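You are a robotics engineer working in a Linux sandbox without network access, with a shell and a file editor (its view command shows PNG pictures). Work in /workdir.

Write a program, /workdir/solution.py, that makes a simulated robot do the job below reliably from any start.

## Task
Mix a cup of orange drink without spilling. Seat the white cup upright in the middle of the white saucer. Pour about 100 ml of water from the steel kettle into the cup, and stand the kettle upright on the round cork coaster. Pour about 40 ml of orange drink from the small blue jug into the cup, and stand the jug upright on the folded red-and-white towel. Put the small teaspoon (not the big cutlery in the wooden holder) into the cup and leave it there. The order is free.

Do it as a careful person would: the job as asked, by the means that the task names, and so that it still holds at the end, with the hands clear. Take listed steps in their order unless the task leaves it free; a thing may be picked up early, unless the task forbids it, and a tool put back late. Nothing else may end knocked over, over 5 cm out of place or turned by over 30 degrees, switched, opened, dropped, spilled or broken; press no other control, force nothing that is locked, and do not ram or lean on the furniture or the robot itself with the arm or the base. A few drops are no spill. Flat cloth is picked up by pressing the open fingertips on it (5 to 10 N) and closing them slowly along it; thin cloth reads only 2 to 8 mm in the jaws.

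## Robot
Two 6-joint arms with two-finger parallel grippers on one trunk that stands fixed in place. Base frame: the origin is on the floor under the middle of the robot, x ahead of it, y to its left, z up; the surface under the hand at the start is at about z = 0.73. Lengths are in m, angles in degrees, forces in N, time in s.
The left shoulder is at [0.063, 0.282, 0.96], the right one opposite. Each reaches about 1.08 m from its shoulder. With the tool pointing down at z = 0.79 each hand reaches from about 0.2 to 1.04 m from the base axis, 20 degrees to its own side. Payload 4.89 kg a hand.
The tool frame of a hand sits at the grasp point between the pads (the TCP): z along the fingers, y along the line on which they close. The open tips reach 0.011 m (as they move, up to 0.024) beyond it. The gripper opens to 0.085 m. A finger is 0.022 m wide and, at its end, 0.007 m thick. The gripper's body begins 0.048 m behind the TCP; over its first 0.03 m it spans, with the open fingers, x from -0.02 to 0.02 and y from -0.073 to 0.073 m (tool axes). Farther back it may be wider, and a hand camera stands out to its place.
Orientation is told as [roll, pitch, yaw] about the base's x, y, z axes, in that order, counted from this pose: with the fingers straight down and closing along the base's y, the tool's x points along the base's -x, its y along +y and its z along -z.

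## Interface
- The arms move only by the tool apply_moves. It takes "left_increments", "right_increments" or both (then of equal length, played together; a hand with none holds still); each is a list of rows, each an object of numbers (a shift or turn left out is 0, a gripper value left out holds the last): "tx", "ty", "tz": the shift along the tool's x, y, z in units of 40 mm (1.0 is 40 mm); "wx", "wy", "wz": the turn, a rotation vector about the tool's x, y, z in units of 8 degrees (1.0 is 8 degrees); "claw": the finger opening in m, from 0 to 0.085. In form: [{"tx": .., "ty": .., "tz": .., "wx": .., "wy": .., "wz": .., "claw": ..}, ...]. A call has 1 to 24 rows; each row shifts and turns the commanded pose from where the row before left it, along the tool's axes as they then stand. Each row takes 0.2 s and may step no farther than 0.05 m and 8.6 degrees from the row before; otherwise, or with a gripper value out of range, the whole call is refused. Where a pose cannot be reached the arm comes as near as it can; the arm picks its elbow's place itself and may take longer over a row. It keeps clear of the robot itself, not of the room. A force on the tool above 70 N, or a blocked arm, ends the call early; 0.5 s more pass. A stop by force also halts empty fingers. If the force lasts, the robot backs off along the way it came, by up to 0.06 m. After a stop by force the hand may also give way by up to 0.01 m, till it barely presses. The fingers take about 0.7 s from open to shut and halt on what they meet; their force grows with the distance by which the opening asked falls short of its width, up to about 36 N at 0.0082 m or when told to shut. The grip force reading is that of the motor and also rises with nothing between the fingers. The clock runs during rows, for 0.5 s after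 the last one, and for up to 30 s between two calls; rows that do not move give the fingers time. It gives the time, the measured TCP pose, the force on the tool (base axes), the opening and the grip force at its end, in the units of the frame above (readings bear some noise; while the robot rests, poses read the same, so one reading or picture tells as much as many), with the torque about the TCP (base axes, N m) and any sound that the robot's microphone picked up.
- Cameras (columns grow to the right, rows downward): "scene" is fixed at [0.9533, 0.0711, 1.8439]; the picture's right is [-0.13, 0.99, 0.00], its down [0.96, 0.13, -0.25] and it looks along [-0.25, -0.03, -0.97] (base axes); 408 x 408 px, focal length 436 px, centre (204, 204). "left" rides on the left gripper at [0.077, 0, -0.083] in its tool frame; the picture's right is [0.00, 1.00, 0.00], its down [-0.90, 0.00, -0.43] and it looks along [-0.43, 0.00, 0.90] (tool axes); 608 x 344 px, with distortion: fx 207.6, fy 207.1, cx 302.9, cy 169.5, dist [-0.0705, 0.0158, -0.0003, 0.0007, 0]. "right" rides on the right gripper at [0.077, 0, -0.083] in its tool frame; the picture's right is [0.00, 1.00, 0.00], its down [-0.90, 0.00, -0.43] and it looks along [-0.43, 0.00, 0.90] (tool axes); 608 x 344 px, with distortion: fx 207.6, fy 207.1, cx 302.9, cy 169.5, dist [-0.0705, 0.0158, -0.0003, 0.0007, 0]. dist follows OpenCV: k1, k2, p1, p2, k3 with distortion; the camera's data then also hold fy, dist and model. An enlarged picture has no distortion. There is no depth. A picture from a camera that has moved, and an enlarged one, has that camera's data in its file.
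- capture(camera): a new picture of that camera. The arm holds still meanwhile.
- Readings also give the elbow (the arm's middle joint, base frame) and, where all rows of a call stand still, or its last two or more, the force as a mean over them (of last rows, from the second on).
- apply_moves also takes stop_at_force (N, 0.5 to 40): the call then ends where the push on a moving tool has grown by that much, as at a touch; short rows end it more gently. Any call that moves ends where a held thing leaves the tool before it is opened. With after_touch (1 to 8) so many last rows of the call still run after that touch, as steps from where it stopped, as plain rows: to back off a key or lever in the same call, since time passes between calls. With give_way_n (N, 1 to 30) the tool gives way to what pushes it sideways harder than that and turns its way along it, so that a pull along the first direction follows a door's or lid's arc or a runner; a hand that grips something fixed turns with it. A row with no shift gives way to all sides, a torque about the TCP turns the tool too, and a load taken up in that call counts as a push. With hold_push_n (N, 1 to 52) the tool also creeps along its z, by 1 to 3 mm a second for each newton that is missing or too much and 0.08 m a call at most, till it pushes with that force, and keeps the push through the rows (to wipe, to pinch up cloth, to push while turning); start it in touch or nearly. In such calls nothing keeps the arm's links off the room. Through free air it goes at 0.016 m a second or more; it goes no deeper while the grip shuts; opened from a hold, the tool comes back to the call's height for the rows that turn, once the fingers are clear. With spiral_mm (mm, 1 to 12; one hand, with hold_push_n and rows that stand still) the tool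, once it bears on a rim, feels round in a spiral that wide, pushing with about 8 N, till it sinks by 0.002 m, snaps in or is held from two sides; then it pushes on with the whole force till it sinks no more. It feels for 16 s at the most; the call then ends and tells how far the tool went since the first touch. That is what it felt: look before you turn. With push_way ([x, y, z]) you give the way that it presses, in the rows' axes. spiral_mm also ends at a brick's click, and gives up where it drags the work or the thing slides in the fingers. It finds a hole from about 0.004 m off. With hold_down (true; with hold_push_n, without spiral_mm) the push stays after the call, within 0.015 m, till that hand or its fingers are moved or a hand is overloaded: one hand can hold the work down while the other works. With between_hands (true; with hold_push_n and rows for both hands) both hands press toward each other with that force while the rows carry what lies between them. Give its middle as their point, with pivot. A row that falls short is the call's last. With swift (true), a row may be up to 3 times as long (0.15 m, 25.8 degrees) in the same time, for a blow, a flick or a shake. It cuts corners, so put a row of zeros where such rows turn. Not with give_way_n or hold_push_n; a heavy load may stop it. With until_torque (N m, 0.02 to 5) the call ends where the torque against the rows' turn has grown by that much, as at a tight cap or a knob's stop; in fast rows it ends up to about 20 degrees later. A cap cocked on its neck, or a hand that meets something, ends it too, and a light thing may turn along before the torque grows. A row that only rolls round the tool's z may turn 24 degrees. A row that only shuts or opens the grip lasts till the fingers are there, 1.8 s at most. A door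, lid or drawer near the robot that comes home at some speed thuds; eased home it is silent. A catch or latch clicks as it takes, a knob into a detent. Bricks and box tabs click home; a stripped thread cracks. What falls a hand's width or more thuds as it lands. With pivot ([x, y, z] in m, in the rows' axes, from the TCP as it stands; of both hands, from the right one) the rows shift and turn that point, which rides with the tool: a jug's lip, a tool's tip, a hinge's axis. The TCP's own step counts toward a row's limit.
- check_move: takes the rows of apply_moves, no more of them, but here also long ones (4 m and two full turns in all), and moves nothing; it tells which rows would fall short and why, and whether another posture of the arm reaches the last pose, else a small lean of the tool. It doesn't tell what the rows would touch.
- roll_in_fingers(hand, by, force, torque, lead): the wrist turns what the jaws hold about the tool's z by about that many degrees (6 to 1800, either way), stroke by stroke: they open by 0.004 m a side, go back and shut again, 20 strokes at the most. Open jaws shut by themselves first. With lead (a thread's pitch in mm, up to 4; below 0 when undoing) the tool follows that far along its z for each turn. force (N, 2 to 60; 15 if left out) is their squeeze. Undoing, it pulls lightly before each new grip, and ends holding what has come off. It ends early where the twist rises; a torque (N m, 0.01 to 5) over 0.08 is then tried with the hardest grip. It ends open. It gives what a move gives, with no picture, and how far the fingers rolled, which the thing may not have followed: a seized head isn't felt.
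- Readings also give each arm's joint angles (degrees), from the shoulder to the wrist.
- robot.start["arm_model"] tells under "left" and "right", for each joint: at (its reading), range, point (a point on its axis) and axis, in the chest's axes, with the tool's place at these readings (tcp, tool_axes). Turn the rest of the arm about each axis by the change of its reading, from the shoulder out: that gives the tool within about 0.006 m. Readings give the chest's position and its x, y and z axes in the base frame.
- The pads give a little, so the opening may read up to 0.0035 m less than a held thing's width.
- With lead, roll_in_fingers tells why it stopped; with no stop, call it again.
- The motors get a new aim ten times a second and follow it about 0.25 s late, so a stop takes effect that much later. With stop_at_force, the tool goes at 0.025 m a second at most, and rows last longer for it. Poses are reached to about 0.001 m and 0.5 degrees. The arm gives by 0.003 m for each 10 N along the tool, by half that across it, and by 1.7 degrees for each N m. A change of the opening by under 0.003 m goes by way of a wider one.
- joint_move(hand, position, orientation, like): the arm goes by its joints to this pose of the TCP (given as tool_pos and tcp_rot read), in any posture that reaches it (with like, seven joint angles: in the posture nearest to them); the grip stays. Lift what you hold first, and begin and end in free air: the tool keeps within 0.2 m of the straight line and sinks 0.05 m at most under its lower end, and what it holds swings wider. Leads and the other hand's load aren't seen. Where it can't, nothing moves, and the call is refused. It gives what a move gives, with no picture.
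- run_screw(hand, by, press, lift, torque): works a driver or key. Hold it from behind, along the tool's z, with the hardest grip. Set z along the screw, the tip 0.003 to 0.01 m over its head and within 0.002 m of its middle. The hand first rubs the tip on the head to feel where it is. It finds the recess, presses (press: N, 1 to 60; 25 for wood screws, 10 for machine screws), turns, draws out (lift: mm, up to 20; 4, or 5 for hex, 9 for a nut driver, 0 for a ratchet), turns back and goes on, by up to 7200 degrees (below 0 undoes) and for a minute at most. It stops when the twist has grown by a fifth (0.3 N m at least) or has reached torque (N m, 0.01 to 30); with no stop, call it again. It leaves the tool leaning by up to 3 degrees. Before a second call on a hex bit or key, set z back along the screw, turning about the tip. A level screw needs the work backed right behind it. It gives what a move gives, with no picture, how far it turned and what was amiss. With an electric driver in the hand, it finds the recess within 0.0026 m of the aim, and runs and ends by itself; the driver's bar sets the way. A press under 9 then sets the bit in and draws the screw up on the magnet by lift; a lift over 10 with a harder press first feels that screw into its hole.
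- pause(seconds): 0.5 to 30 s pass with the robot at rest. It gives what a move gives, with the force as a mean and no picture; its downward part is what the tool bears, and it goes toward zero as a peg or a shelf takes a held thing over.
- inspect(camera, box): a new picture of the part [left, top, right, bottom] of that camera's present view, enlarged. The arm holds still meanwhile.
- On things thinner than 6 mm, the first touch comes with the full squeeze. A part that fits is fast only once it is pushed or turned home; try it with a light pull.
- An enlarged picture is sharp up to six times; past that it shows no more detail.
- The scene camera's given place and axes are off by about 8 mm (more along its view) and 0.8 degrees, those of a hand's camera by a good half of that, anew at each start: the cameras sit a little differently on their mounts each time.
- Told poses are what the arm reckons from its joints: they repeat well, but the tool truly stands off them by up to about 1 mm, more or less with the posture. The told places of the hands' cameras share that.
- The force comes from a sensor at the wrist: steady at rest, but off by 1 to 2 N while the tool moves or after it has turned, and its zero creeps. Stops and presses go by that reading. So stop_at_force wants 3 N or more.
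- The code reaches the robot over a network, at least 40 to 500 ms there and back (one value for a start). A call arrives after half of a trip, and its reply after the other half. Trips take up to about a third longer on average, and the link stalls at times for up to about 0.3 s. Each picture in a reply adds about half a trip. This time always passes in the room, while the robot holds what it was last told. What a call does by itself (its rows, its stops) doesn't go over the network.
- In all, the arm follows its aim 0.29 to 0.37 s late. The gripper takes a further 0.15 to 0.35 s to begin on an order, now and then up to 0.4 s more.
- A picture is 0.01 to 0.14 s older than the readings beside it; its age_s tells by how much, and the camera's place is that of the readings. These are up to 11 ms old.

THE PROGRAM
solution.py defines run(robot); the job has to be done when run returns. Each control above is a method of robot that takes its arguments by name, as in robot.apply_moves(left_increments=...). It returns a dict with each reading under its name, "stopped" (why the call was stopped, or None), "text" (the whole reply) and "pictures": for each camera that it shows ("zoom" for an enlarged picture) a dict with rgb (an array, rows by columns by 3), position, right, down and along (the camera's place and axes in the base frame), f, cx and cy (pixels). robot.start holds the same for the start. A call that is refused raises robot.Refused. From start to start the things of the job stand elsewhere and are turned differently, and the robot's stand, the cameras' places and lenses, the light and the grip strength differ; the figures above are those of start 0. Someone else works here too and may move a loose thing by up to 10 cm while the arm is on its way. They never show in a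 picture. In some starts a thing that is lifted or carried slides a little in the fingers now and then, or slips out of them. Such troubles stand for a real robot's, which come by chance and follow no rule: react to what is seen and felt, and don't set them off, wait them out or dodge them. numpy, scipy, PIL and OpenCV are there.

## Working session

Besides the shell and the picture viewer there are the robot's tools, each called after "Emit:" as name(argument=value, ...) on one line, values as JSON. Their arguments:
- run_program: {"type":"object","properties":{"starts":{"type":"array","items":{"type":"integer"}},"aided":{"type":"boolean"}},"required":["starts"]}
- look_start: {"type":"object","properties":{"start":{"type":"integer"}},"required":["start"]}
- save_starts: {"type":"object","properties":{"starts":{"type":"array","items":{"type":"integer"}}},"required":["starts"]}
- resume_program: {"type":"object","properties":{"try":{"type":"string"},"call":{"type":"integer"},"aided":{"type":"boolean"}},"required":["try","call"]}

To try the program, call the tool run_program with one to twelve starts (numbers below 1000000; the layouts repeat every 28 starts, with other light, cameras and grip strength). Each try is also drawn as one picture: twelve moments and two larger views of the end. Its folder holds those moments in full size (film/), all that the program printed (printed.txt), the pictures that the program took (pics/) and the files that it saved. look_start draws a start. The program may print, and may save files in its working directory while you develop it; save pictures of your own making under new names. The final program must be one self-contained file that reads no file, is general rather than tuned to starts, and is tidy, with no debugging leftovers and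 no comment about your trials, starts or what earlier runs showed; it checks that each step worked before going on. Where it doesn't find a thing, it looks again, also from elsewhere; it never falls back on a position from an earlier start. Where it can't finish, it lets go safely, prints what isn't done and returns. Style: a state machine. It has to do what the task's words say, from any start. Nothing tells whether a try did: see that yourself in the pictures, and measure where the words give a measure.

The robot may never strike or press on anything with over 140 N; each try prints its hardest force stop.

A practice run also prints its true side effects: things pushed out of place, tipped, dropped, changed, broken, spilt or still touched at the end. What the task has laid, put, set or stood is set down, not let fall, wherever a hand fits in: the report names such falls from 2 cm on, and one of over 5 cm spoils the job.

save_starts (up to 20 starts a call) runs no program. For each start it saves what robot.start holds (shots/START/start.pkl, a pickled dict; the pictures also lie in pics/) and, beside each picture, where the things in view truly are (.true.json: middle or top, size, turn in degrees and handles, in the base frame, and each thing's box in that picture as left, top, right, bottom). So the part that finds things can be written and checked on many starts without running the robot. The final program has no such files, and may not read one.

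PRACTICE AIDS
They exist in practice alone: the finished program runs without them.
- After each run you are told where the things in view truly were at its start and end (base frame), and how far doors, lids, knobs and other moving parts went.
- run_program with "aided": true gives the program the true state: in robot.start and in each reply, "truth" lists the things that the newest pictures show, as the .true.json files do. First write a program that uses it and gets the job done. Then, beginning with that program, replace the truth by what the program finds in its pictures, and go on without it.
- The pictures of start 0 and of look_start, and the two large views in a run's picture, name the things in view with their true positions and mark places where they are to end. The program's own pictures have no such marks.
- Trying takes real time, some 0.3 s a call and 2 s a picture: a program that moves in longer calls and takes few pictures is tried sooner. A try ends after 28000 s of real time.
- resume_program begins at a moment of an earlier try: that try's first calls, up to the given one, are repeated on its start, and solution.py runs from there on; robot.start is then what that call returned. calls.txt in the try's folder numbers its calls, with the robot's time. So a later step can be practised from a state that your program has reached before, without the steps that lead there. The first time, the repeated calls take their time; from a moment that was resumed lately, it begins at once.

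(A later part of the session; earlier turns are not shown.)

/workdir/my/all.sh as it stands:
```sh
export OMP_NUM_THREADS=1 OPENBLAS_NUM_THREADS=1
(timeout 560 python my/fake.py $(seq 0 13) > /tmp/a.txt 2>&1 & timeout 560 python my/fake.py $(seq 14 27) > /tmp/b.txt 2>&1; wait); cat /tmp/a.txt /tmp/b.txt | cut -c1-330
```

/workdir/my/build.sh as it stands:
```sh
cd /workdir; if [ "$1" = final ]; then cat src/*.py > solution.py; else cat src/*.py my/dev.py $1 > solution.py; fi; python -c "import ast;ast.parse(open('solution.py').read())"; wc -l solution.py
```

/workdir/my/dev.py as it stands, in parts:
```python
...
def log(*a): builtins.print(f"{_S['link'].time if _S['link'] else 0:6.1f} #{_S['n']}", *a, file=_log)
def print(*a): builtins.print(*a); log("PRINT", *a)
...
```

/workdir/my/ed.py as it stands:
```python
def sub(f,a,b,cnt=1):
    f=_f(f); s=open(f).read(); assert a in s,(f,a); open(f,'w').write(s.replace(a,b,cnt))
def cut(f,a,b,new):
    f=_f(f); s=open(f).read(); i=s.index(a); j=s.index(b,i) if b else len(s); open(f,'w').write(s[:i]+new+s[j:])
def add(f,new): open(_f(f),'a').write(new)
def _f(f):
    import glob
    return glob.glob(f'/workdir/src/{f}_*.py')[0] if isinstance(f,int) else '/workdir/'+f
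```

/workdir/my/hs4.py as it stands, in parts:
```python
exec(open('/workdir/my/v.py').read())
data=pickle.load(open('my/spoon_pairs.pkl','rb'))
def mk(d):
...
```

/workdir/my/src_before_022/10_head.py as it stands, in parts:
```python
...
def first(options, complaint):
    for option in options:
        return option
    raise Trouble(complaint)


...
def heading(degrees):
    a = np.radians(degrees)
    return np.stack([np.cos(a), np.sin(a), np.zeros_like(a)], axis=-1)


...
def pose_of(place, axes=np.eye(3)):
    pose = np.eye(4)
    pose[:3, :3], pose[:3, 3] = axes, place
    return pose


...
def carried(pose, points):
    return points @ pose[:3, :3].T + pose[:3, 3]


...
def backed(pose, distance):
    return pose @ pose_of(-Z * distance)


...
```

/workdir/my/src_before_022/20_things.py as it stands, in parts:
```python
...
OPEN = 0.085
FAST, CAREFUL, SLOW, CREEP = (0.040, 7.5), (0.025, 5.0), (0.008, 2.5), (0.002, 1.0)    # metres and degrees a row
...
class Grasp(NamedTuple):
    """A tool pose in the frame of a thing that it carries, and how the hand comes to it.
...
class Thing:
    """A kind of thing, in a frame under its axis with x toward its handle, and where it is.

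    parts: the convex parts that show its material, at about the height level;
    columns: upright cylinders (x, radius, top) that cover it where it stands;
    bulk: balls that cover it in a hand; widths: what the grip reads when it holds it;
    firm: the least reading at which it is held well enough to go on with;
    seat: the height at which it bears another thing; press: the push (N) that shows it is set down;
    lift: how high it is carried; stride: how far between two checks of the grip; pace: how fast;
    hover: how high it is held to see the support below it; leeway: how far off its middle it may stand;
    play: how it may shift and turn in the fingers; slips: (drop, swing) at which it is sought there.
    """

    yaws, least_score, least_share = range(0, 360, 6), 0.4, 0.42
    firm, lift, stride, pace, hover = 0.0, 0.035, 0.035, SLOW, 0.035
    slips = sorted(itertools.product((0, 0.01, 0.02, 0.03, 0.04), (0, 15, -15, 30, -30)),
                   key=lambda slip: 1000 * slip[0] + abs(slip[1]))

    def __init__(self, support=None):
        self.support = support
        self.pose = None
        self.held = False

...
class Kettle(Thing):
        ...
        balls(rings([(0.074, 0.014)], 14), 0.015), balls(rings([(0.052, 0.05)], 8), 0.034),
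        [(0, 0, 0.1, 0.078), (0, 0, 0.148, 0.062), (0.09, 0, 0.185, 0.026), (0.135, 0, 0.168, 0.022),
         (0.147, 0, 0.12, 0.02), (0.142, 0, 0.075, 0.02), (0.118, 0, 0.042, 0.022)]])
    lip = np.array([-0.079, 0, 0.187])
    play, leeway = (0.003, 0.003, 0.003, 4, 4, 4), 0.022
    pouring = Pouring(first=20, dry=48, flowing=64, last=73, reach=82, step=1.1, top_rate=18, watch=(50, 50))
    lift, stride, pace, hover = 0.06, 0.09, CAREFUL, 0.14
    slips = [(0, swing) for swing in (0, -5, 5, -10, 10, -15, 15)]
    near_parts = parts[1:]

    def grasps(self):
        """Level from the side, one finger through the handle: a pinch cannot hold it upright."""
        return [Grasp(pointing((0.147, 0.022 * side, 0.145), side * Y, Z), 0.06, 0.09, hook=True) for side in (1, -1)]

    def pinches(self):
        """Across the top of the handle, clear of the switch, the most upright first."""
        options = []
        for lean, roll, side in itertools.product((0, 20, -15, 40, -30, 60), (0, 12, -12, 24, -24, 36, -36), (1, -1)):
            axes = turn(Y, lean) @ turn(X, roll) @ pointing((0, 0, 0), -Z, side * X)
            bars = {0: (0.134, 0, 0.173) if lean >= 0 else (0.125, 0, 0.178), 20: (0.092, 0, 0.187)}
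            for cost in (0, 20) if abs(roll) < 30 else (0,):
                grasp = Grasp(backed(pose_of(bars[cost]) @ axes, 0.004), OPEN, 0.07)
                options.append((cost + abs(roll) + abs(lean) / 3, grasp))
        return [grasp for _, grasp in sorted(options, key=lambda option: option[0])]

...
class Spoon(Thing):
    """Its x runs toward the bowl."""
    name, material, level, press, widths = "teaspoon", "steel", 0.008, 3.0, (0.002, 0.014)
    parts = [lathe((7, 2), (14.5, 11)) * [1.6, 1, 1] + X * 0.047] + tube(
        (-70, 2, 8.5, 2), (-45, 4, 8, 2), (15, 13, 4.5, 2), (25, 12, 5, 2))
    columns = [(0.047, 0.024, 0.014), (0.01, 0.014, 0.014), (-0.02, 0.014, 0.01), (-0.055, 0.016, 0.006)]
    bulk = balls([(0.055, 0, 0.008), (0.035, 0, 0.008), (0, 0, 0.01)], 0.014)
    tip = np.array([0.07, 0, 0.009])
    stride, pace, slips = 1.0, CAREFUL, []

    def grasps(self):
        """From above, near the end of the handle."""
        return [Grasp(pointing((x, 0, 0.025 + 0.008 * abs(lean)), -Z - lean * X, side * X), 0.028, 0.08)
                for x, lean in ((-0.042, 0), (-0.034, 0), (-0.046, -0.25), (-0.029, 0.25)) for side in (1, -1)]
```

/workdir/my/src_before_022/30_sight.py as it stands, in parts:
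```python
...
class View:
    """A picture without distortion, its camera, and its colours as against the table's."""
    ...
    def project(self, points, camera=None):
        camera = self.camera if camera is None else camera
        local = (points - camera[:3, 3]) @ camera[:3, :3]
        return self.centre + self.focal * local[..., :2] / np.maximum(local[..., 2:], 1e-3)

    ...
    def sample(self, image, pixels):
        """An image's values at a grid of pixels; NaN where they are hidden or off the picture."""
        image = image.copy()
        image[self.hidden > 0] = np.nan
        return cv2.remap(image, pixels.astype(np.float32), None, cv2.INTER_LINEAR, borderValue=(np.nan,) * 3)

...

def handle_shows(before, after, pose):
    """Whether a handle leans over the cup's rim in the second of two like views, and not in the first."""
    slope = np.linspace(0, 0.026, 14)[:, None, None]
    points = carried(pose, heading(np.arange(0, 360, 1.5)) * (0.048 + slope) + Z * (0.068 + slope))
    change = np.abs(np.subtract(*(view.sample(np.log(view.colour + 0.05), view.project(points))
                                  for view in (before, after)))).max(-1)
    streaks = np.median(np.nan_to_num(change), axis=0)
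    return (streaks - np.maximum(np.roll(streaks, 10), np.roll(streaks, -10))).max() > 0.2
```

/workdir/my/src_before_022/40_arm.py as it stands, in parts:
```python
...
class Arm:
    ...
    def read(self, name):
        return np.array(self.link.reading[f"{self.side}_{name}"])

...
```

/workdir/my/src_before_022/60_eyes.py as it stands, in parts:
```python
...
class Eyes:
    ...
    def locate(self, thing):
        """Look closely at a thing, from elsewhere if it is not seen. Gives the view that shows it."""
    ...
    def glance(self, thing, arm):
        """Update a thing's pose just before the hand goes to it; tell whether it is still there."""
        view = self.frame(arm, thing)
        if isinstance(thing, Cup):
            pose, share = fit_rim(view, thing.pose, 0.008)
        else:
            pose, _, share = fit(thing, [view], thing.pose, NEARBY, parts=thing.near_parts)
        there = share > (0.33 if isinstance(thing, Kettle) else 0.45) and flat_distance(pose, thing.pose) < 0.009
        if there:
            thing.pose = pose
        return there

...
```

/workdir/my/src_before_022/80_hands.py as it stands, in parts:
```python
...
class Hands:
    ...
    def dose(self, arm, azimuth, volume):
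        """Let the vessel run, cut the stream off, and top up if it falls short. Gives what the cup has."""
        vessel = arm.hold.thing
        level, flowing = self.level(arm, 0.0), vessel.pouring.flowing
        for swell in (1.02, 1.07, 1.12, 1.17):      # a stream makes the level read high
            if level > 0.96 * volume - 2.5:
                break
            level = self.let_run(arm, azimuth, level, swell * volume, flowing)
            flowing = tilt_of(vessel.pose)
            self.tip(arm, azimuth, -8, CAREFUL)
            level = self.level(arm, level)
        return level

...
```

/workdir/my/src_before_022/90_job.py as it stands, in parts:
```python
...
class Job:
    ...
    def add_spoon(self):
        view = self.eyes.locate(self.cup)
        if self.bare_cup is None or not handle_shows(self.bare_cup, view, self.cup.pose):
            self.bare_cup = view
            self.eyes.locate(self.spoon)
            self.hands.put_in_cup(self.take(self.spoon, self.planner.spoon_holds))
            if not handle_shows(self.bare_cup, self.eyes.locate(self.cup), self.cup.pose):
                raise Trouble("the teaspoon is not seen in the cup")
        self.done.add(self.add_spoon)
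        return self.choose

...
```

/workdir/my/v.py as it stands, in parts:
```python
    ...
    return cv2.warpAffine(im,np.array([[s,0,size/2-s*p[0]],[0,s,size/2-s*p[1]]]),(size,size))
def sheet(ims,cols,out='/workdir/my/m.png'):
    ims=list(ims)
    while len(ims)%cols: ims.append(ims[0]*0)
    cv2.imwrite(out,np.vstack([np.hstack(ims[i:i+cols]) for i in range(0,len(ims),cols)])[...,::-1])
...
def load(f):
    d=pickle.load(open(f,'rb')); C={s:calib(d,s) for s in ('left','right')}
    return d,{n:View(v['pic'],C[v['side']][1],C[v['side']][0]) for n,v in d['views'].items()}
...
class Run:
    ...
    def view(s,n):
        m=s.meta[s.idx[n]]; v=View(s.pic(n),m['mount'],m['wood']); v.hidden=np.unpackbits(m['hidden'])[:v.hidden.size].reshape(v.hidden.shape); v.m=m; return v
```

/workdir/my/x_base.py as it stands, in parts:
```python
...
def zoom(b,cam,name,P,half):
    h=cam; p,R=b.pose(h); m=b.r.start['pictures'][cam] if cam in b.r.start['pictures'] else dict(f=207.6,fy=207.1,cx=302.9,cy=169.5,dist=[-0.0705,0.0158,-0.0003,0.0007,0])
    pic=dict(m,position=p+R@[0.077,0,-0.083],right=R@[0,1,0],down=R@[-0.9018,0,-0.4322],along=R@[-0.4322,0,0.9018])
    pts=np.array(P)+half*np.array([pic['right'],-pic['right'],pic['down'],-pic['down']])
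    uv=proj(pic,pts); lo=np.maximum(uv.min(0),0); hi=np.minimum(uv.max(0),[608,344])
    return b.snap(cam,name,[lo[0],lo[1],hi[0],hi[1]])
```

```bash
cd /workdir && cat > my/e1.py <<'EOF'
exec(open('/workdir/my/ed.py').read())
cut(30,'def handle_shows',None,'''def handle_shows(before, after, pose):
    """Whether a handle leans over the cup's rim in the second of two like views, and not in the first."""
    slope, azimuths = np.linspace(-0.02, 0.036, 24)[:, None, None], np.arange(0, 360, 1.5)
    spokes = heading(azimuths) * (0.048 + slope) + Z * (0.068 + slope)

    def change(aside):
        points = carried(pose, spokes + aside * heading(azimuths + 90))
        return np.subtract(*(view.sample(np.log(view.colour + 0.05), view.project(points)) for view in (before, after)))

    streaks = [np.minimum(*(np.abs(change(skew * slope) - change(skew * slope + side)).max(-1) for side in (0.008, -0.008)))
               for skew in np.linspace(-0.44, 0.44, 5)]
    return np.median(np.nan_to_num(streaks), axis=1).max() > 0.2
''')
sub(90,'''            self.bare_cup = view
            self.eyes.locate(self.spoon)
''','''            self.eyes.locate(self.spoon)
            self.bare_cup = view
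''')
sub(20,'''        options = []
        for lean, roll, side in''','''        bend, slope, bar, options = (0.134, 0, 0.173), (0.125, 0, 0.178), (0.092, 0, 0.187), []
        for lean, roll, side in''')
sub(20,'''            bars = {0: (0.134, 0, 0.173) if lean >= 0 else (0.125, 0, 0.178), 20: (0.092, 0, 0.187)}
            for cost in (0, 20) if abs(roll) < 30 else (0,):
                grasp = Grasp(backed(pose_of(bars[cost]) @ axes, 0.004), OPEN, 0.07)
''','''            if abs(roll) < 30:
                places = [(0, bend if lean >= 0 else slope), (20, bar)]
            else:
                places = [(0, bend)] if lean > -20 else []
            for cost, place in places:
                grasp = Grasp(backed(pose_of(place) @ axes, 0.004), OPEN, 0.07)
''')
sub(20,'''    yaws, least_score, least_share = range(0, 360, 6), 0.4, 0.42
''','''    yaws, least_score, least_share, near_share = range(0, 360, 6), 0.4, 0.42, 0.45
''')
sub(20,'''    near_parts = parts[1:]
''','''    near_parts, near_share = parts[1:], 0.33
''')
sub(20,'''    stride, pace, slips = 1.0, CAREFUL, []
''','''    least_share, near_share = 0.35, 0.35
    stride, pace, slips = 1.0, CAREFUL, []
''')
sub(20,'''    parts: the convex parts that show its material, at about the height level;
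''','''    parts: the convex parts that show its material, at about the height level;
    least_score, least_share, near_share: how well they must match a picture, from afar and from close by;
''')
sub(60,"share > (0.33 if isinstance(thing, Kettle) else 0.45) and","share > thing.near_share and")
sub(80,"(1.02, 1.07, 1.12, 1.17)","(1.02, 1.04, 1.08, 1.13)")
EOF
python my/e1.py && cat > my/hs5.py <<'EOF'
exec(open('/workdir/my/v.py').read())
data=pickle.load(open('my/spoon_pairs.pkl','rb'))
def mk(d):
    v=View.__new__(View); v.__dict__.update(d); v.light=v.colour[...,0]; return v
print(' '.join(d[5:].replace('_start','/')+':'+''.join('YN'[not handle_shows(mk(a),mk(b),Pb)] for (a,Pa,ia),(b,Pb,ib) in zip(seq,seq[1:])) for d,seq in data))
EOF
python my/hs5.py; bash my/build.sh final; time WALLERR=0.008 ERR=3 bash my/all.sh | cut -c1-200
```

```text
016/5:Y 017/0:YN 017/12:YN 017/2:YN 017/6:YN 020/11:YN 020/14:YN 020/16:YN 020/19:YN 020/21:YNN 020/3:YNN 020/7:YN 020/8:YN 020/9:YN 021/28:YN 021/29:YN 021/30:YN 021/40:YN 021/41:YN 021/48:YY 021/49:NYN 021/51:YN 021/52:YN 021/53:YN 022/60:NYN 022/61:YN 022/62:YN 022/66:YN 022/69:YN 022/71:YN 022/73:YNN 022/76:YN 022/78:YN 022/80:YN 022/82:YN 022/83:YN
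1812 solution.py
0: cpu 10 sim 621 pics 178 calls 181 | cup l; jug l y82 -3,-0,-10; az-96 eye-24/44/0.40; kettle r y-12 5,2,-8 TOP; kettle r y-57 0,10,0; az96 eye54/36/0.39; teaspoon l
1: cpu 15 sim 602 pics 157 calls 175 | cup l; jug l y140 -3,-0,-10; az0 eye-90/43/0.29; kettle l y14 5,-2,-8; kettle l y44 -0,-10,-0; az-84 eye-51/36/0.39; teaspoon l
2: cpu 76 sim 582 pics 158 calls 169 | cup l; jug l y-46 -0,-0,-10; jug l y-76 -3,-0,-10; az-36 eye-54/29/0.49; kettle r y161 -0,-10,-0; az0 eye60/36/0.39; teaspoon l
3: cpu 15 sim 540 pics 154 calls 153 | cup l; jug l y43 -3,-0,-10; az12 eye-87/43/0.29; kettle r y-69 0,10,0; az132 eye48/36/0.39; teaspoon l
4: cpu 13 sim 550 pics 153 calls 160 | cup l; jug l y-152 -3,-0,-10; az24 eye-99/43/0.29; kettle r y91 -0,-10,-0; az0 eye60/28/0.36; teaspoon l
5: cpu 19 sim 508 pics 134 calls 147 | cup l; jug l y24 -3,-0,-10; az0 eye-90/44/0.34; kettle r y110 -0,-10,-0; az0 eye60/36/0.39; teaspoon l
6: cpu 58 sim 575 pics 153 calls 165 | cup l; jug r y-25 -0,-0,-10; jug l y35 -3,-0,-10; az-96 eye6/44/0.40; kettle r y-79 0,10,0; az84 eye51/36/0.39; teaspoon l
7: cpu 15 sim 528 pics 133 calls 156 | cup l; jug l y138 -3,-0,-10; az36 eye-96/43/0.29; kettle r y95 -0,-10,-0; az-12 eye72/43/0.29; teaspoon l
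8: cpu 12 sim 520 pics 140 calls 152 | cup l; jug l y59 -3,-0,-10; az-60 eye-90/44/0.34; kettle r y88 -0,-10,-0; az0 eye60/35/0.33; teaspoon l
9: cpu 23 sim 629 pics 179 calls 183 | cup l; jug r y-83 -0,-0,-10; jug l y-128 -3,-0,-10; az-108 eye18/44/0.40; kettle r y-101 0,10,0; az84 eye51/36/0.39; teaspoon l
10: cpu 16 sim 564 pics 152 calls 162 | cup l; jug l y-131 -3,-0,-10; az48 eye-123/44/0.34; kettle r y89 2,-6,-8; kettle r y119 -0,-10,-0; az-12 eye87/36/0.39; teaspoon l
11: cpu 8 sim 588 pics 169 calls 170 | cup l; jug l y1 -3,-0,-10; az-120 eye30/44/0.40; kettle r y-13 5,2,-8 TOP; kettle r y-58 0,10,0; az84 eye51/36/0.39; teaspoon l
12: cpu 10 sim 596 pics 154 calls 171 | cup l; jug l y-110 -3,-0,-10; az-132 eye42/44/0.34; kettle r y-15 5,0,-9 TOP; kettle r y-60 0,10,0; az84 eye51/36/0.39; teaspoon r
13: cpu 9 sim 628 pics 184 calls 186 | cup r; jug l y167 -3,-0,-10; az-120 eye30/44/0.40; kettle r y-95 0,10,0; az84 eye51/36/0.39; teaspoon l
14: cpu 12 sim 562 pics 159 calls 165 | cup l; jug l y-93 -3,-0,-10; az-60 eye-60/29/0.49; kettle r y125 -0,-10,-0; az0 eye60/28/0.36; teaspoon l
15: cpu 14 sim 559 pics 157 calls 159 | cup l; jug l y-72 -3,-0,-10; az0 eye-90/35/0.33; kettle r y-23 5,2,-8 TOP; kettle r y-68 0,10,0; az132 eye48/36/0.39; teaspoon l
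16: cpu 8 sim 567 pics 154 calls 162 | cup l; jug l y-98 -3,-0,-10; az-108 eye18/44/0.40; kettle r y-103 0,10,0; az84 eye51/36/0.39; teaspoon l
17: cpu 14 sim 605 pics 170 calls 177 | cup l; jug l y-58 -3,-0,-10; az-60 eye-60/29/0.49; kettle r y97 -0,-10,-0; az0 eye60/28/0.36; teaspoon l
18: cpu 7 sim 582 pics 172 calls 171 | cup l; jug l y-146 -3,-0,-10; az-96 eye-24/44/0.40; kettle r y-94 0,10,0; az96 eye54/36/0.39; teaspoon l
19: cpu 11 sim 537 pics 137 calls 149 | cup l; jug l y19 -3,-0,-10; az36 eye-111/43/0.29; kettle r y-48 5,4,-8; kettle r y-78 0,10,0; az132 eye48/36/0.39; teaspoon l
20: cpu 29 sim 560 pics 140 calls 155 | cup l; jug l y-1 -0,-0,-10; jug l y14 -3,-0,-10; az12 eye-102/44/0.40; kettle l y-174 0,2,-10; kettle r y-99 0,10,0; az84 eye51/36/0.39; teaspoon l
21: cpu 12 sim 596 pics 165 calls 179 | cup l; jug r y-176 -3,-0,-10; az-48 eye108/43/0.29; kettle r y-12 3,0,-10; kettle r y-42 0,10,0; az108 eye-48/36/0.39; teaspoon l
22: cpu 21 sim 590 pics 158 calls 166 | cup l; jug r y-33 -0,-0,-10; jug l y-18 -3,-0,-10; az12 eye-87/43/0.29; kettle r y-95 0,0,-10; kettle r y-110 0,10,0; az84 eye51/36/0.39; teaspoon l
23: cpu 9 sim 497 pics 133 calls 142 | cup l; jug r y151 -3,-0,-10; az120 eye60/44/0.40; kettle r y-80 0,10,0; az132 eye48/36/0.39; teaspoon l
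24: cpu 19 sim 582 pics 154 calls 168 | cup l; jug l y25 -3,-0,-10; az-108 eye18/44/0.40; kettle r y-173 -3,0,-9; kettle r y-113 0,10,0; az84 eye51/36/0.39; teaspoon l
25: cpu 20 sim 542 pics 153 calls 157 | cup l; jug r y-83 -3,-0,-10; az132 eye-87/43/0.29; kettle r y-40 5,4,-8; kettle r y-70 0,10,0; az144 eye51/36/0.39; teaspoon l
26: cpu 17 sim 591 pics 168 calls 177 | cup l; jug l y-95 -3,-0,-10; az-60 eye-75/37/0.45; kettle r y132 -0,-10,-0; az0 eye60/28/0.36; teaspoon l
27: cpu 17 sim 513 pics 137 calls 145 | cup l; jug l y39 -3,-0,-10; az0 eye-90/44/0.34; kettle r y-75 0,10,0; az132 eye48/36/0.39; teaspoon l
real	4m59.667s
user	8m21.759s
sys	0m4.360s
```

Emit:
run_program(starts=[84,85,86,87,91,93,94,95,96,103,105,109], aided=false)

```text
start 84: the program ran to its end; ended at 722 s after 390 calls; force stops 0; side effects: none; picture: runs/023_start84/film.png
truly, at the start (base frame, m): cup middle [0.624, 0.223, 0.762], turned -161.0 degrees; saucer top [0.855, 0.222, 0.735], turned -155.0 degrees; electric kettle middle [0.956, -0.115, 0.831], turned -12.0 degrees; coaster middle [0.726, -0.056, 0.733], turned 135.0 degrees; milk jug middle [0.557, -0.002, 0.78], turned 82.0 degrees; folded tea towel middle [0.576, -0.248, 0.738], turned 176.0 degrees; teaspoon middle [0.541, 0.371, 0.737], turned 123.0 degrees; silver sachet middle [0.787, 0.398, 0.733]; kettle lid middle [0.921, -0.107, 0.924], turned to -0.0 degrees (shut 0.0, open 82.0); saucer middle [0.855, 0.222, 0.741], turned -155.0 degrees; kettle switch middle [1.011, -0.127, 0.929], turned to -0.0 degrees (shut 0.0, open 14.0)
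truly, at the end (base frame, m): cup middle [0.842, 0.214, 0.767], turned -163.0 degrees; saucer top [0.855, 0.222, 0.735], turned -155.0 degrees; electric kettle middle [0.76, -0.076, 0.837], turned -34.0 degrees; coaster middle [0.725, -0.056, 0.733], turned 135.0 degrees; milk jug middle [0.578, -0.232, 0.797], turned 84.0 degrees; folded tea towel middle [0.576, -0.248, 0.738], turned 176.0 degrees; teaspoon middle [0.874, 0.192, 0.792], turned 122.0 degrees
truly, parts that move: kettle lid turns from 0 (shut) to 82 (open) degrees: -0 at the start, -0 to -0 on the way, -0 at the end; kettle switch turns from 0 (shut) to 14 (open) degrees: -0 at the start, -0 to -0 on the way, 0 at the end
The cup holds 37 ml of drink.
The cup holds 102 ml of water.

start 85: the program ran to its end; ended at 841 s after 396 calls; force stops 0; side effects: none; picture: runs/023_start85/film.png
truly, at the start (base frame, m): cup middle [0.552, 0.265, 0.762], turned -90.0 degrees; saucer top [0.726, 0.245, 0.735], turned -144.0 degrees; electric kettle middle [0.891, -0.002, 0.831], turned 14.0 degrees; coaster middle [0.664, -0.213, 0.733], turned -160.0 degrees; milk jug middle [0.576, 0.005, 0.78], turned 140.0 degrees; folded tea towel middle [0.466, -0.207, 0.738], turned -91.0 degrees; teaspoon middle [0.466, 0.114, 0.737], turned -90.0 degrees; kettle lid middle [0.857, -0.011, 0.924], turned to -0.0 degrees (shut 0.0, open 82.0); kettle switch middle [0.946, 0.012, 0.929], turned to -0.0 degrees (shut 0.0, open 14.0); silver sachet middle [0.787, 0.398, 0.733]; saucer middle [0.726, 0.245, 0.741], turned -144.0 degrees
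truly, at the end (base frame, m): cup middle [0.729, 0.23, 0.767], turned -83.0 degrees; saucer top [0.726, 0.245, 0.735], turned -144.0 degrees; electric kettle middle [0.686, -0.245, 0.837], turned -52.0 degrees; coaster middle [0.664, -0.213, 0.733], turned -160.0 degrees; milk jug middle [0.452, -0.208, 0.797], turned 180.0 degrees; folded tea towel middle [0.466, -0.207, 0.738], turned -91.0 degrees; teaspoon middle [0.725, 0.272, 0.789], turned -90.0 degrees; kettle switch middle [0.721, -0.29, 0.935], turned to 0.0 degrees (shut 0.0, open 14.0)
truly, parts that move: kettle lid turns from 0 (shut) to 82 (open) degrees: -0 at the start, -0 to -0 on the way, -0 at the end; kettle switch turns from 0 (shut) to 14 (open) degrees: -0 at the start, -0 to -0 on the way, 0 at the end
seat_cup: the cup has gone from in front of the hand
The cup holds 39 ml of drink.
The cup holds 92 ml of water.

start 86: the program ran to its end; ended at 809 s after 364 calls; force stops 0; side effects: none; picture: runs/023_start86/film.png
truly, at the start (base frame, m): cup middle [0.557, 0.265, 0.762], turned -90.0 degrees; saucer top [0.704, 0.263, 0.735], turned 85.0 degrees; electric kettle middle [0.953, -0.007, 0.831], turned 161.0 degrees; coaster middle [0.729, -0.247, 0.733], turned -39.0 degrees; milk jug middle [0.681, 0.093, 0.78], turned -46.0 degrees; folded tea towel middle [0.502, -0.216, 0.738], turned 74.0 degrees; teaspoon middle [0.471, 0.412, 0.737], turned -150.0 degrees; kettle switch middle [0.899, 0.011, 0.929], turned to -0.0 degrees (shut 0.0, open 14.0); saucer middle [0.704, 0.263, 0.741], turned 85.0 degrees
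truly, at the end (base frame, m): cup middle [0.706, 0.247, 0.767], turned -89.0 degrees; saucer top [0.704, 0.263, 0.735], turned 85.0 degrees; electric kettle middle [0.733, -0.215, 0.837], turned 88.0 degrees; coaster middle [0.729, -0.248, 0.733], turned -39.0 degrees; milk jug middle [0.482, -0.209, 0.797], turned 144.0 degrees; folded tea towel middle [0.502, -0.216, 0.738], turned 74.0 degrees; teaspoon middle [0.732, 0.278, 0.791], turned -150.0 degrees
truly, parts that move: kettle switch turns from 0 (shut) to 14 (open) degrees: -0 at the start, -0 to -0 on the way, 0 at the end; kettle lid turns from 0 (shut) to 82 (open) degrees: -0 at the start, -0 to -0 on the way, -0 at the end
The cup holds 38 ml of drink.
The cup holds 106 ml of water.

start 87: the program ran to its end; ended at 857 s after 419 calls; force stops 0; side effects: none; picture: runs/023_start87/film.png
truly, at the start (base frame, m): cup middle [0.628, 0.407, 0.762], turned 75.0 degrees; saucer top [0.774, 0.2, 0.735], turned -90.0 degrees; electric kettle middle [0.97, -0.073, 0.831], turned -69.0 degrees; coaster middle [0.767, -0.002, 0.733], turned 109.0 degrees; milk jug middle [0.487, 0.09, 0.78], turned 43.0 degrees; folded tea towel middle [0.595, -0.327, 0.738], turned -176.0 degrees; teaspoon middle [0.632, 0.107, 0.737], turned 86.0 degrees
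truly, at the end (base frame, m): cup middle [0.778, 0.213, 0.767], turned 78.0 degrees; saucer top [0.774, 0.2, 0.735], turned -90.0 degrees; electric kettle middle [0.772, -0.038, 0.837], turned -85.0 degrees; coaster middle [0.767, -0.001, 0.733], turned 109.0 degrees; milk jug middle [0.581, -0.337, 0.797], turned -168.0 degrees; folded tea towel middle [0.595, -0.327, 0.738], turned -176.0 degrees; teaspoon middle [0.803, 0.184, 0.791], turned 152.0 degrees
truly, parts that move: kettle switch turns from 0 (shut) to 14 (open) degrees: -0 at the start, -0 to -0 on the way, 0 at the end; kettle lid turns from 0 (shut) to 82 (open) degrees: -0 at the start, -0 to -0 on the way, -0 at the end
The cup holds 43 ml of drink.
The cup holds 93 ml of water.
park_kettle: joint_move was refused: it found no way there; nothing moved
add_spoon: the teaspoon slipped out of the left hand

start 91: the program ran to its end; ended at 829 s after 418 calls; force stops 0; side effects: none; picture: runs/023_start91/film.png
truly, at the start (base frame, m): cup middle [0.648, 0.416, 0.762], turned -25.0 degrees; saucer top [0.75, 0.013, 0.735], turned -63.0 degrees; electric kettle middle [0.966, -0.137, 0.831], turned 95.0 degrees; coaster middle [0.705, -0.225, 0.733], turned -54.0 degrees; milk jug middle [0.566, 0.045, 0.78], turned 138.0 degrees; folded tea towel middle [0.484, -0.14, 0.738], turned -64.0 degrees; teaspoon middle [0.419, 0.263, 0.737], turned -57.0 degrees; silver sachet middle [0.787, 0.348, 0.733]; kettle lid middle [0.969, -0.172, 0.924], turned to -0.0 degrees (shut 0.0, open 82.0); kettle switch middle [0.96, -0.081, 0.929], turned to -0.0 degrees (shut 0.0, open 14.0); saucer middle [0.75, 0.013, 0.741], turned -63.0 degrees
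truly, at the end (base frame, m): cup middle [0.765, 0.008, 0.767], turned -15.0 degrees; saucer top [0.75, 0.013, 0.735], turned -63.0 degrees; electric kettle middle [0.717, -0.187, 0.837], turned 77.0 degrees; coaster middle [0.705, -0.226, 0.733], turned -53.0 degrees; milk jug middle [0.47, -0.15, 0.797], turned -143.0 degrees; folded tea towel middle [0.484, -0.14, 0.738], turned -64.0 degrees; teaspoon middle [0.734, -0.011, 0.789], turned 50.0 degrees
truly, parts that move: kettle lid turns from 0 (shut) to 82 (open) degrees: -0 at the start, -0 to -0 on the way, -0 at the end; kettle switch turns from 0 (shut) to 14 (open) degrees: -0 at the start, -0 to -0 on the way, 0 at the end
The cup holds 38 ml of drink.
The cup holds 100 ml of water.
verify: the cup is off the saucer

start 93: the program ran to its end; ended at 1082 s after 451 calls; force stops 0; side effects: none; picture: runs/023_start93/film.png
truly, at the start (base frame, m): cup middle [0.664, 0.125, 0.762], turned 73.0 degrees; saucer top [0.862, 0.181, 0.735], turned 16.0 degrees; electric kettle middle [0.974, -0.078, 0.831], turned -101.0 degrees; coaster middle [0.806, -0.312, 0.733], turned -178.0 degrees; milk jug middle [0.736, -0.111, 0.78], turned -83.0 degrees; folded tea towel middle [0.503, -0.262, 0.738], turned -17.0 degrees; teaspoon middle [0.525, 0.137, 0.737], turned -83.0 degrees
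truly, at the end (base frame, m): cup middle [0.865, 0.195, 0.767], turned 76.0 degrees; saucer top [0.862, 0.181, 0.735], turned 16.0 degrees; electric kettle middle [0.811, -0.35, 0.837], turned -97.0 degrees; coaster middle [0.806, -0.312, 0.733], turned -178.0 degrees; milk jug middle [0.503, -0.247, 0.797], turned 72.0 degrees; folded tea towel middle [0.503, -0.262, 0.738], turned -17.0 degrees; teaspoon middle [0.863, 0.207, 0.79], turned -93.0 degrees
truly, parts that move: kettle switch turns from 0 (shut) to 14 (open) degrees: -0 at the start, -0 to -0 on the way, 0 at the end; kettle lid turns from 0 (shut) to 82 (open) degrees: -0 at the start, -0 to -0 on the way, -0 at the end
The cup holds 38 ml of drink.
The cup holds 103 ml of water.
add_spoon: the teaspoon slipped out of the left hand
add_spoon: the teaspoon slipped out of the left hand

start 94: the program ran to its end; ended at 2160 s after 761 calls; force stops 0; side effects: spilled 114 ml or g; saucer was pushed out of place; something was spilt; picture: runs/023_start94/film.png
truly, at the start (base frame, m): cup middle [0.669, 0.336, 0.762], turned -102.0 degrees; saucer top [0.801, 0.036, 0.735], turned -134.0 degrees; electric kettle middle [1.016, -0.109, 0.831], turned 89.0 degrees; coaster middle [0.736, -0.179, 0.733], turned 70.0 degrees; milk jug middle [0.604, -0.028, 0.78], turned -131.0 degrees; folded tea towel middle [0.466, -0.321, 0.738], turned 80.0 degrees; teaspoon middle [0.649, 0.158, 0.737], turned 73.0 degrees; silver sachet middle [0.787, 0.348, 0.733]
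truly, at the end (base frame, m): cup middle [0.87, 0.012, 0.77], turned -72.0 degrees; saucer top [0.807, 0.035, 0.749], turned -131.0 degrees; electric kettle middle [0.731, -0.144, 0.837], turned 101.0 degrees; coaster middle [0.736, -0.18, 0.733], turned 70.0 degrees; milk jug middle [0.479, -0.335, 0.797], turned -60.0 degrees; folded tea towel middle [0.466, -0.321, 0.738], turned 80.0 degrees; teaspoon middle [0.649, 0.158, 0.737], turned 73.0 degrees
truly, parts that move: kettle lid turns from 0 (shut) to 82 (open) degrees: -0 at the start, -0 to -0 on the way, -0 at the end; kettle switch turns from 0 (shut) to 14 (open) degrees: -0 at the start, -0 to -0 on the way, 0 at the end
seat_cup: the left arm did not get through: it fell short
seat_cup: the left arm did not get through: it fell short
The cup holds 41 ml of drink.
The cup holds 111 ml of water.
add_spoon: the cup is not where it was
add_spoon: the cup is not where it was
add_spoon: the cup is not where it was
add_spoon: the cup is not where it was
add_spoon: the cup is not where it was
verify: the cup is not where it was
verify: the cup is not where it was
verify: the cup is not where it was
verify: the cup is not where it was
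verify: the cup is not where it was
Not done: put the teaspoon into the cup

start 95: the program ran to its end; ended at 622 s after 348 calls; force stops 0; side effects: none; picture: runs/023_start95/film.png
truly, at the start (base frame, m): cup middle [0.622, 0.124, 0.762], turned 176.0 degrees; saucer top [0.843, 0.144, 0.735], turned -120.0 degrees; electric kettle middle [0.971, -0.185, 0.831], turned -13.0 degrees; coaster middle [0.757, -0.088, 0.733], turned -167.0 degrees; milk jug middle [0.653, 0.018, 0.78], turned 1.0 degrees; folded tea towel middle [0.565, -0.261, 0.738], turned 146.0 degrees; teaspoon middle [0.435, 0.115, 0.737], turned -135.0 degrees; kettle lid middle [0.937, -0.177, 0.924], turned to -0.0 degrees (shut 0.0, open 82.0)
truly, at the end (base frame, m): cup middle [0.829, 0.151, 0.767], turned 161.0 degrees; saucer top [0.843, 0.144, 0.735], turned -120.0 degrees; electric kettle middle [0.78, -0.12, 0.837], turned -55.0 degrees; coaster middle [0.757, -0.088, 0.733], turned -167.0 degrees; milk jug middle [0.57, -0.244, 0.797], turned 63.0 degrees; folded tea towel middle [0.565, -0.261, 0.738], turned 146.0 degrees; teaspoon middle [0.864, 0.168, 0.791], turned -136.0 degrees
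truly, parts that move: kettle lid turns from 0 (shut) to 82 (open) degrees: -0 at the start, -0 to -0 on the way, -0 at the end; kettle switch turns from 0 (shut) to 14 (open) degrees: -0 at the start, -0 to -0 on the way, 0 at the end
The cup holds 37 ml of drink.
The cup holds 111 ml of water.

start 96: the program ran to its end; ended at 792 s after 412 calls; force stops 0; side effects: none; picture: runs/023_start96/film.png
truly, at the start (base frame, m): cup middle [0.629, 0.233, 0.762], turned -54.0 degrees; saucer top [0.815, 0.147, 0.735], turned -22.0 degrees; electric kettle middle [0.968, -0.195, 0.831], turned -15.0 degrees; coaster middle [0.742, -0.158, 0.733], turned -83.0 degrees; milk jug middle [0.627, 0.064, 0.78], turned -110.0 degrees; folded tea towel middle [0.503, -0.328, 0.738], turned 63.0 degrees; teaspoon middle [0.464, -0.081, 0.737], turned -62.0 degrees; kettle lid middle [0.934, -0.185, 0.924], turned to -0.0 degrees (shut 0.0, open 82.0); silver sachet middle [0.787, 0.348, 0.733]
truly, at the end (base frame, m): cup middle [0.826, 0.137, 0.767], turned -48.0 degrees; saucer top [0.815, 0.147, 0.735], turned -22.0 degrees; electric kettle middle [0.765, -0.189, 0.837], turned -50.0 degrees; coaster middle [0.742, -0.158, 0.733], turned -82.0 degrees; milk jug middle [0.51, -0.314, 0.797], turned 50.0 degrees; folded tea towel middle [0.503, -0.328, 0.738], turned 63.0 degrees; teaspoon middle [0.844, 0.146, 0.789], turned 178.0 degrees
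truly, parts that move: kettle lid turns from 0 (shut) to 82 (open) degrees: -0 at the start, -0 to -0 on the way, -0 at the end; kettle switch turns from 0 (shut) to 14 (open) degrees: -0 at the start, -0 to -0 on the way, 0 at the end
The cup holds 37 ml of drink.
The cup holds 99 ml of water.

start 103: the program ran to its end; ended at 1019 s after 480 calls; force stops 0; side effects: none; picture: runs/023_start103/film.png
truly, at the start (base frame, m): cup middle [0.704, 0.317, 0.762], turned -78.0 degrees; saucer top [0.77, 0.08, 0.735], turned 50.0 degrees; electric kettle middle [1.02, -0.226, 0.831], turned -48.0 degrees; coaster middle [0.773, -0.236, 0.733], turned 115.0 degrees; milk jug middle [0.576, -0.071, 0.78], turned 19.0 degrees; folded tea towel middle [0.537, -0.314, 0.738], turned -104.0 degrees; teaspoon middle [0.477, 0.141, 0.737], turned 120.0 degrees; kettle lid middle [0.997, -0.2, 0.924], turned to -0.0 degrees (shut 0.0, open 82.0); silver sachet middle [0.837, 0.298, 0.733]; saucer middle [0.77, 0.08, 0.741], turned 50.0 degrees; kettle switch middle [1.058, -0.269, 0.929], turned to -0.0 degrees (shut 0.0, open 14.0)
truly, at the end (base frame, m): cup middle [0.774, 0.066, 0.767], turned -71.0 degrees; saucer top [0.77, 0.08, 0.735], turned 50.0 degrees; electric kettle middle [0.793, -0.272, 0.837], turned -55.0 degrees; coaster middle [0.773, -0.236, 0.733], turned 116.0 degrees; milk jug middle [0.524, -0.324, 0.797], turned -144.0 degrees; folded tea towel middle [0.537, -0.314, 0.738], turned -104.0 degrees; teaspoon middle [0.775, 0.049, 0.791], turned 120.0 degrees
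truly, parts that move: kettle lid turns from 0 (shut) to 82 (open) degrees: -0 at the start, -0 to -0 on the way, -0 at the end; kettle switch turns from 0 (shut) to 14 (open) degrees: -0 at the start, -0 to -0 on the way, 0 at the end
pour_drink: the jug has slid too far in the fingers
The cup holds 38 ml of drink.
The cup holds 106 ml of water.
add_spoon: the teaspoon slipped out of the left hand
add_spoon: the teaspoon slipped out of the left hand

start 105: the program ran to its end; ended at 785 s after 405 calls; force stops 0; side effects: none; picture: runs/023_start105/film.png
truly, at the start (base frame, m): cup middle [0.58, 0.239, 0.762], turned -72.0 degrees; saucer top [0.731, 0.15, 0.735], turned -90.0 degrees; electric kettle middle [0.889, -0.174, 0.831], turned -12.0 degrees; coaster middle [0.644, -0.256, 0.733], turned 140.0 degrees; milk jug middle [0.378, -0.087, 0.78], turned -176.0 degrees; folded tea towel middle [0.424, -0.295, 0.738], turned 178.0 degrees; teaspoon middle [0.425, 0.324, 0.737], turned -12.0 degrees; kettle lid middle [0.854, -0.166, 0.924], turned to -0.0 degrees (shut 0.0, open 82.0); kettle switch middle [0.944, -0.186, 0.929], turned to -0.0 degrees (shut 0.0, open 14.0); silver sachet middle [0.737, 0.298, 0.733]; saucer middle [0.731, 0.15, 0.741], turned -90.0 degrees
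truly, at the end (base frame, m): cup middle [0.735, 0.136, 0.767], turned -69.0 degrees; saucer top [0.731, 0.15, 0.735], turned -90.0 degrees; electric kettle middle [0.658, -0.293, 0.837], turned -73.0 degrees; coaster middle [0.644, -0.256, 0.733], turned 141.0 degrees; milk jug middle [0.413, -0.282, 0.797], turned 131.0 degrees; folded tea towel middle [0.424, -0.295, 0.738], turned 178.0 degrees; teaspoon middle [0.717, 0.177, 0.79], turned -51.0 degrees; kettle switch middle [0.675, -0.348, 0.935], turned to 0.0 degrees (shut 0.0, open 14.0); kettle lid middle [0.649, -0.26, 0.93], turned to -0.0 degrees (shut 0.0, open 82.0)
truly, parts that move: kettle lid turns from 0 (shut) to 82 (open) degrees: -0 at the start, -0 to -0 on the way, -0 at the end; kettle switch turns from 0 (shut) to 14 (open) degrees: -0 at the start, -0 to -0 on the way, 0 at the end
The cup holds 38 ml of drink.
The cup holds 104 ml of water.
add_spoon: the teaspoon slipped out of the left hand

start 109: the program ran to its end; ended at 634 s after 360 calls; force stops 0; side effects: none; picture: runs/023_start109/film.png
truly, at the start (base frame, m): cup middle [0.63, 0.357, 0.762], turned 113.0 degrees; saucer top [0.635, 0.136, 0.735], turned -118.0 degrees; electric kettle middle [0.982, -0.13, 0.831], turned -40.0 degrees; coaster middle [0.642, -0.231, 0.733], turned -122.0 degrees; milk jug middle [0.604, -0.079, 0.78], turned -83.0 degrees; folded tea towel middle [0.456, -0.331, 0.738], turned -8.0 degrees; teaspoon middle [0.418, 0.028, 0.737], turned -109.0 degrees; silver sachet middle [0.787, 0.298, 0.733]; kettle lid middle [0.955, -0.108, 0.924], turned to -0.0 degrees (shut 0.0, open 82.0); saucer middle [0.635, 0.136, 0.741], turned -118.0 degrees; matt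 spoon middle [0.97, 0.148, 0.805], turned -35.0 degrees; matt spoon middle [0.973, 0.155, 0.802], turned -41.0 degrees; wooden cutlery holder middle [0.961, 0.16, 0.776], turned -91.0 degrees; matt fork middle [0.978, 0.146, 0.806], turned -51.0 degrees; kettle switch middle [1.026, -0.166, 0.929], turned to -0.0 degrees (shut 0.0, open 14.0)
truly, at the end (base frame, m): cup middle [0.629, 0.148, 0.767], turned 117.0 degrees; saucer top [0.635, 0.136, 0.735], turned -118.0 degrees; electric kettle middle [0.655, -0.266, 0.837], turned -68.0 degrees; coaster middle [0.642, -0.23, 0.733], turned -122.0 degrees; milk jug middle [0.466, -0.336, 0.797], turned -48.0 degrees; folded tea towel middle [0.456, -0.331, 0.738], turned -8.0 degrees; teaspoon middle [0.645, 0.162, 0.79], turned -109.0 degrees; kettle switch middle [0.676, -0.319, 0.935], turned to 0.0 degrees (shut 0.0, open 14.0); kettle lid middle [0.642, -0.234, 0.93], turned to -0.0 degrees (shut 0.0, open 82.0)
truly, parts that move: kettle lid turns from 0 (shut) to 82 (open) degrees: -0 at the start, -0 to -0 on the way, -0 at the end; kettle switch turns from 0 (shut) to 14 (open) degrees: -0 at the start, -0 to -0 on the way, 0 at the end
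seat_cup: the cup has gone from in front of the hand
The cup holds 42 ml of drink.
The cup holds 93 ml of water.
```

```bash
cd /workdir; cp solution.py my/solution_023.py; ls runs/023_start94 runs/023_start94/film; head -c 900 runs/023_start94/calls.txt; echo; wc runs/023_start94/calls.txt; ls runs/023_start94/pics | wc -l; ls runs/023_start94/pics | head -8
```

```text
runs/023_start94:
calls.txt
film
film.png
pics
printed.txt
solution.py

runs/023_start94/film:
00_0s.png
01_52s.png
02_110s.png
03_171s.png
04_293s.png
05_489s.png
06_684s.png
07_1047s.png
08_1228s.png
09_1474s.png
10_1840s.png
11_2160s.png
1 3.5 s apply_moves
2 6.0 s apply_moves
3 6.3 s inspect
4 9.2 s apply_moves
5 9.5 s inspect
6 13.6 s apply_moves
7 17.0 s apply_moves
8 17.4 s inspect
9 20.2 s apply_moves
10 20.6 s inspect
11 39.2 s apply_moves
12 44.5 s apply_moves
13 44.8 s inspect
14 48.6 s apply_moves
15 49.0 s inspect
16 52.0 s apply_moves
17 52.4 s inspect
18 56.4 s apply_moves
19 56.7 s inspect
20 61.8 s apply_moves
21 65.4 s apply_moves
22 69.0 s apply_moves
23 69.4 s inspect
24 73.2 s apply_moves
25 73.5 s inspect
26 78.4 s apply_moves
27 78.7 s inspect
28 81.1 s apply_moves
29 81.5 s inspect
30 87.2 s apply_moves
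31 90.6 s apply_moves
32 91.0 s inspect
33 93.5 s apply_moves
34 98.3 s apply_moves
35 98.7 s inspect
36 102.5 s apply_moves
37 104.3 s apply_moves
38 107.6 s apply_moves
39 107.9 s inspect
40 110.4 s apply_moves
41 110.7 s inspect
42 113.2 s apply_moves
43 113.6 s inspect
44 116.1 s apply_moves
45 11
  761  3044 17126 runs/023_start94/calls.txt
658
000_left.json
000_left.png
000_right.json
000_right.png
000_scene.json
000_scene.png
004_zoom.json
004_zoom.png
```

View /workdir/runs/023_start94/film.png

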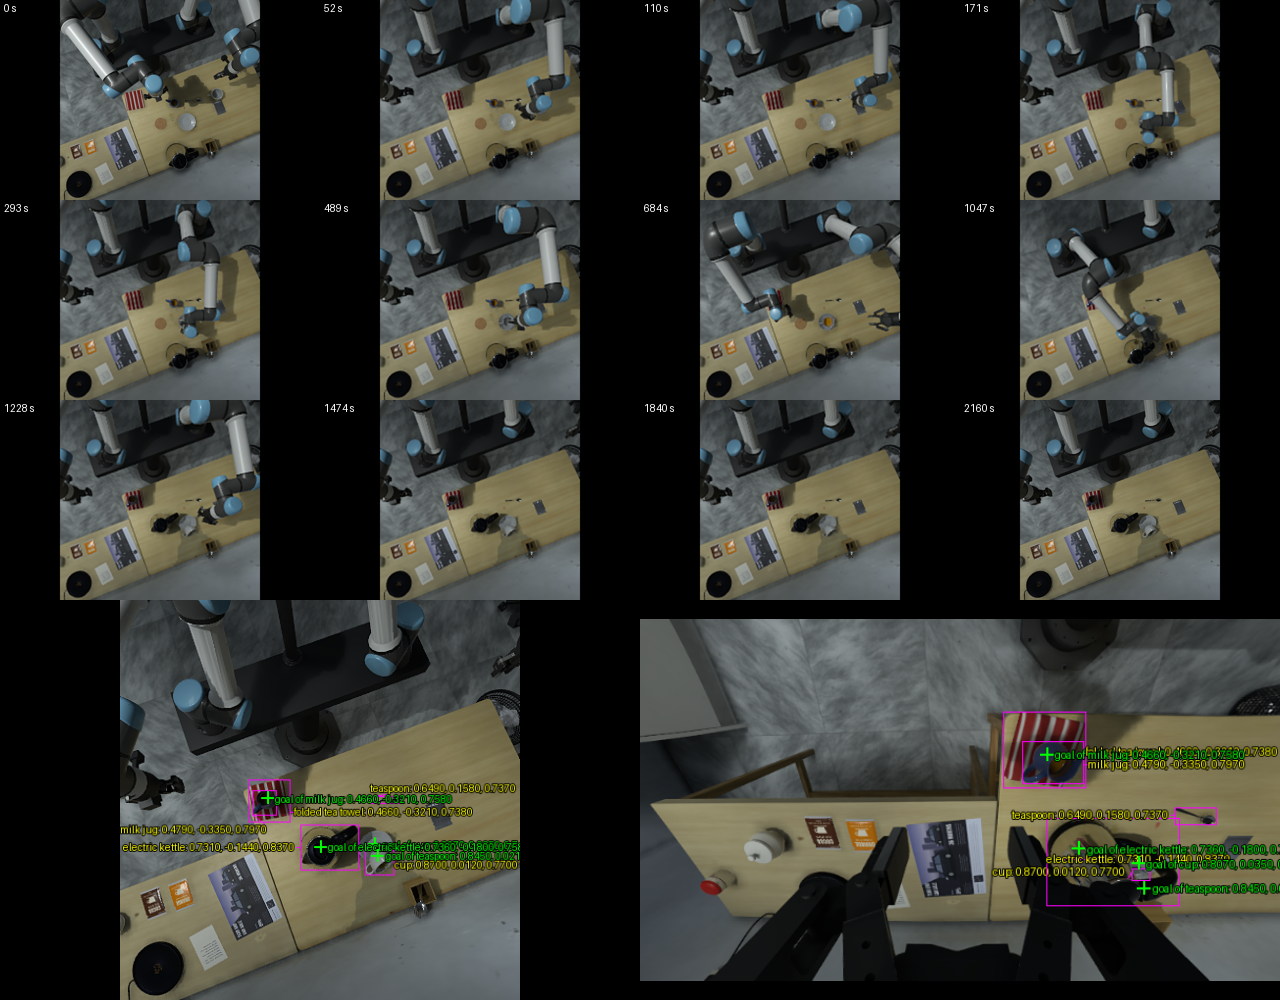

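```bash
cd /workdir && cat > my/strip.py <<'EOF'
import sys,glob,json,cv2,numpy as np
d,t0,t1=sys.argv[1],float(sys.argv[2]),float(sys.argv[3]); step=int(sys.argv[4]) if len(sys.argv)>4 else 1
calls=[l.split() for l in open(f'runs/{d}/calls.txt')]
ins=[(int(c[0]),float(c[1])) for c in calls if c[3]=='inspect']
fs=sorted(glob.glob(f'runs/{d}/pics/*zoom.png'))
ims=[]
for (n,t),f in list(zip(ins,fs)):
    if t0<=t<=t1:
        im=cv2.imread(f); s=250/max(im.shape[:2]); im=cv2.resize(im,None,fx=s,fy=s,interpolation=cv2.INTER_AREA)
        im=np.pad(im,((0,250-im.shape[0]),(0,250-im.shape[1]),(0,0))); im=(255*(im/255)**0.7).astype(np.uint8)
        cv2.putText(im,f'#{n} {t:.0f}s',(3,14),0,0.5,(0,255,255),1); ims.append(im)
ims=ims[::step]
while len(ims)%5: ims.append(ims[0]*0)
cv2.imwrite('my/m.png',np.vstack([np.hstack(ims[i:i+5]) for i in range(0,len(ims),5)]))
print(len(ins),len(fs),len(ims))
EOF
python my/strip.py 023_start94 935 1235; awk '$2>935 && $2<1235 {printf "%s:%d%s ",$1,$2,substr($4,1,1)}' runs/023_start94/calls.txt
```

```text
326 326 45
379:935i 380:937a 381:937i 382:938i 383:939a 384:939i 385:940i 386:942a 387:942i 388:943i 389:945a 390:945i 391:946i 392:948a 393:948i 394:949i 395:950a 396:950i 397:951i 398:953a 399:953i 400:954i 401:957a 402:960p 403:960i 404:963a 405:964i 406:967a 407:967i 408:970a 409:971i 410:974a 411:977a 412:979a 413:982a 414:985a 415:987a 416:990a 417:992a 418:994a 419:999a 420:1003a 421:1005a 422:1010a 423:1015a 424:1019j 425:1024a 426:1024i 427:1030a 428:1034j 429:1036a 430:1041a 431:1041i 432:1046a 433:1048a 434:1051a 435:1054a 436:1056a 437:1059a 438:1064a 439:1064i 440:1066a 441:1067i 442:1070a 443:1074a 444:1079a 445:1082a 446:1086a 447:1091a 448:1095j 449:1100a 450:1100i 451:1106a 452:1110a 453:1111i 454:1113a 455:1113i 456:1117a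 457:1117i 458:1122a 459:1122i 460:1127a 461:1131a 462:1131i 463:1134a 464:1134i 465:1138a 466:1142a 467:1142i 468:1145a 469:1145i 470:1159a 471:1161a 472:1161i 473:1164a 474:1164i 475:1168a 476:1168i 477:1173a 478:1177a 479:1177i 480:1181a 481:1182i 482:1212a 483:1217a 484:1217i 485:1219a 486:1220i 487:1223a 488:1223i 489:1228a 490:1228i 491:1234a 
```

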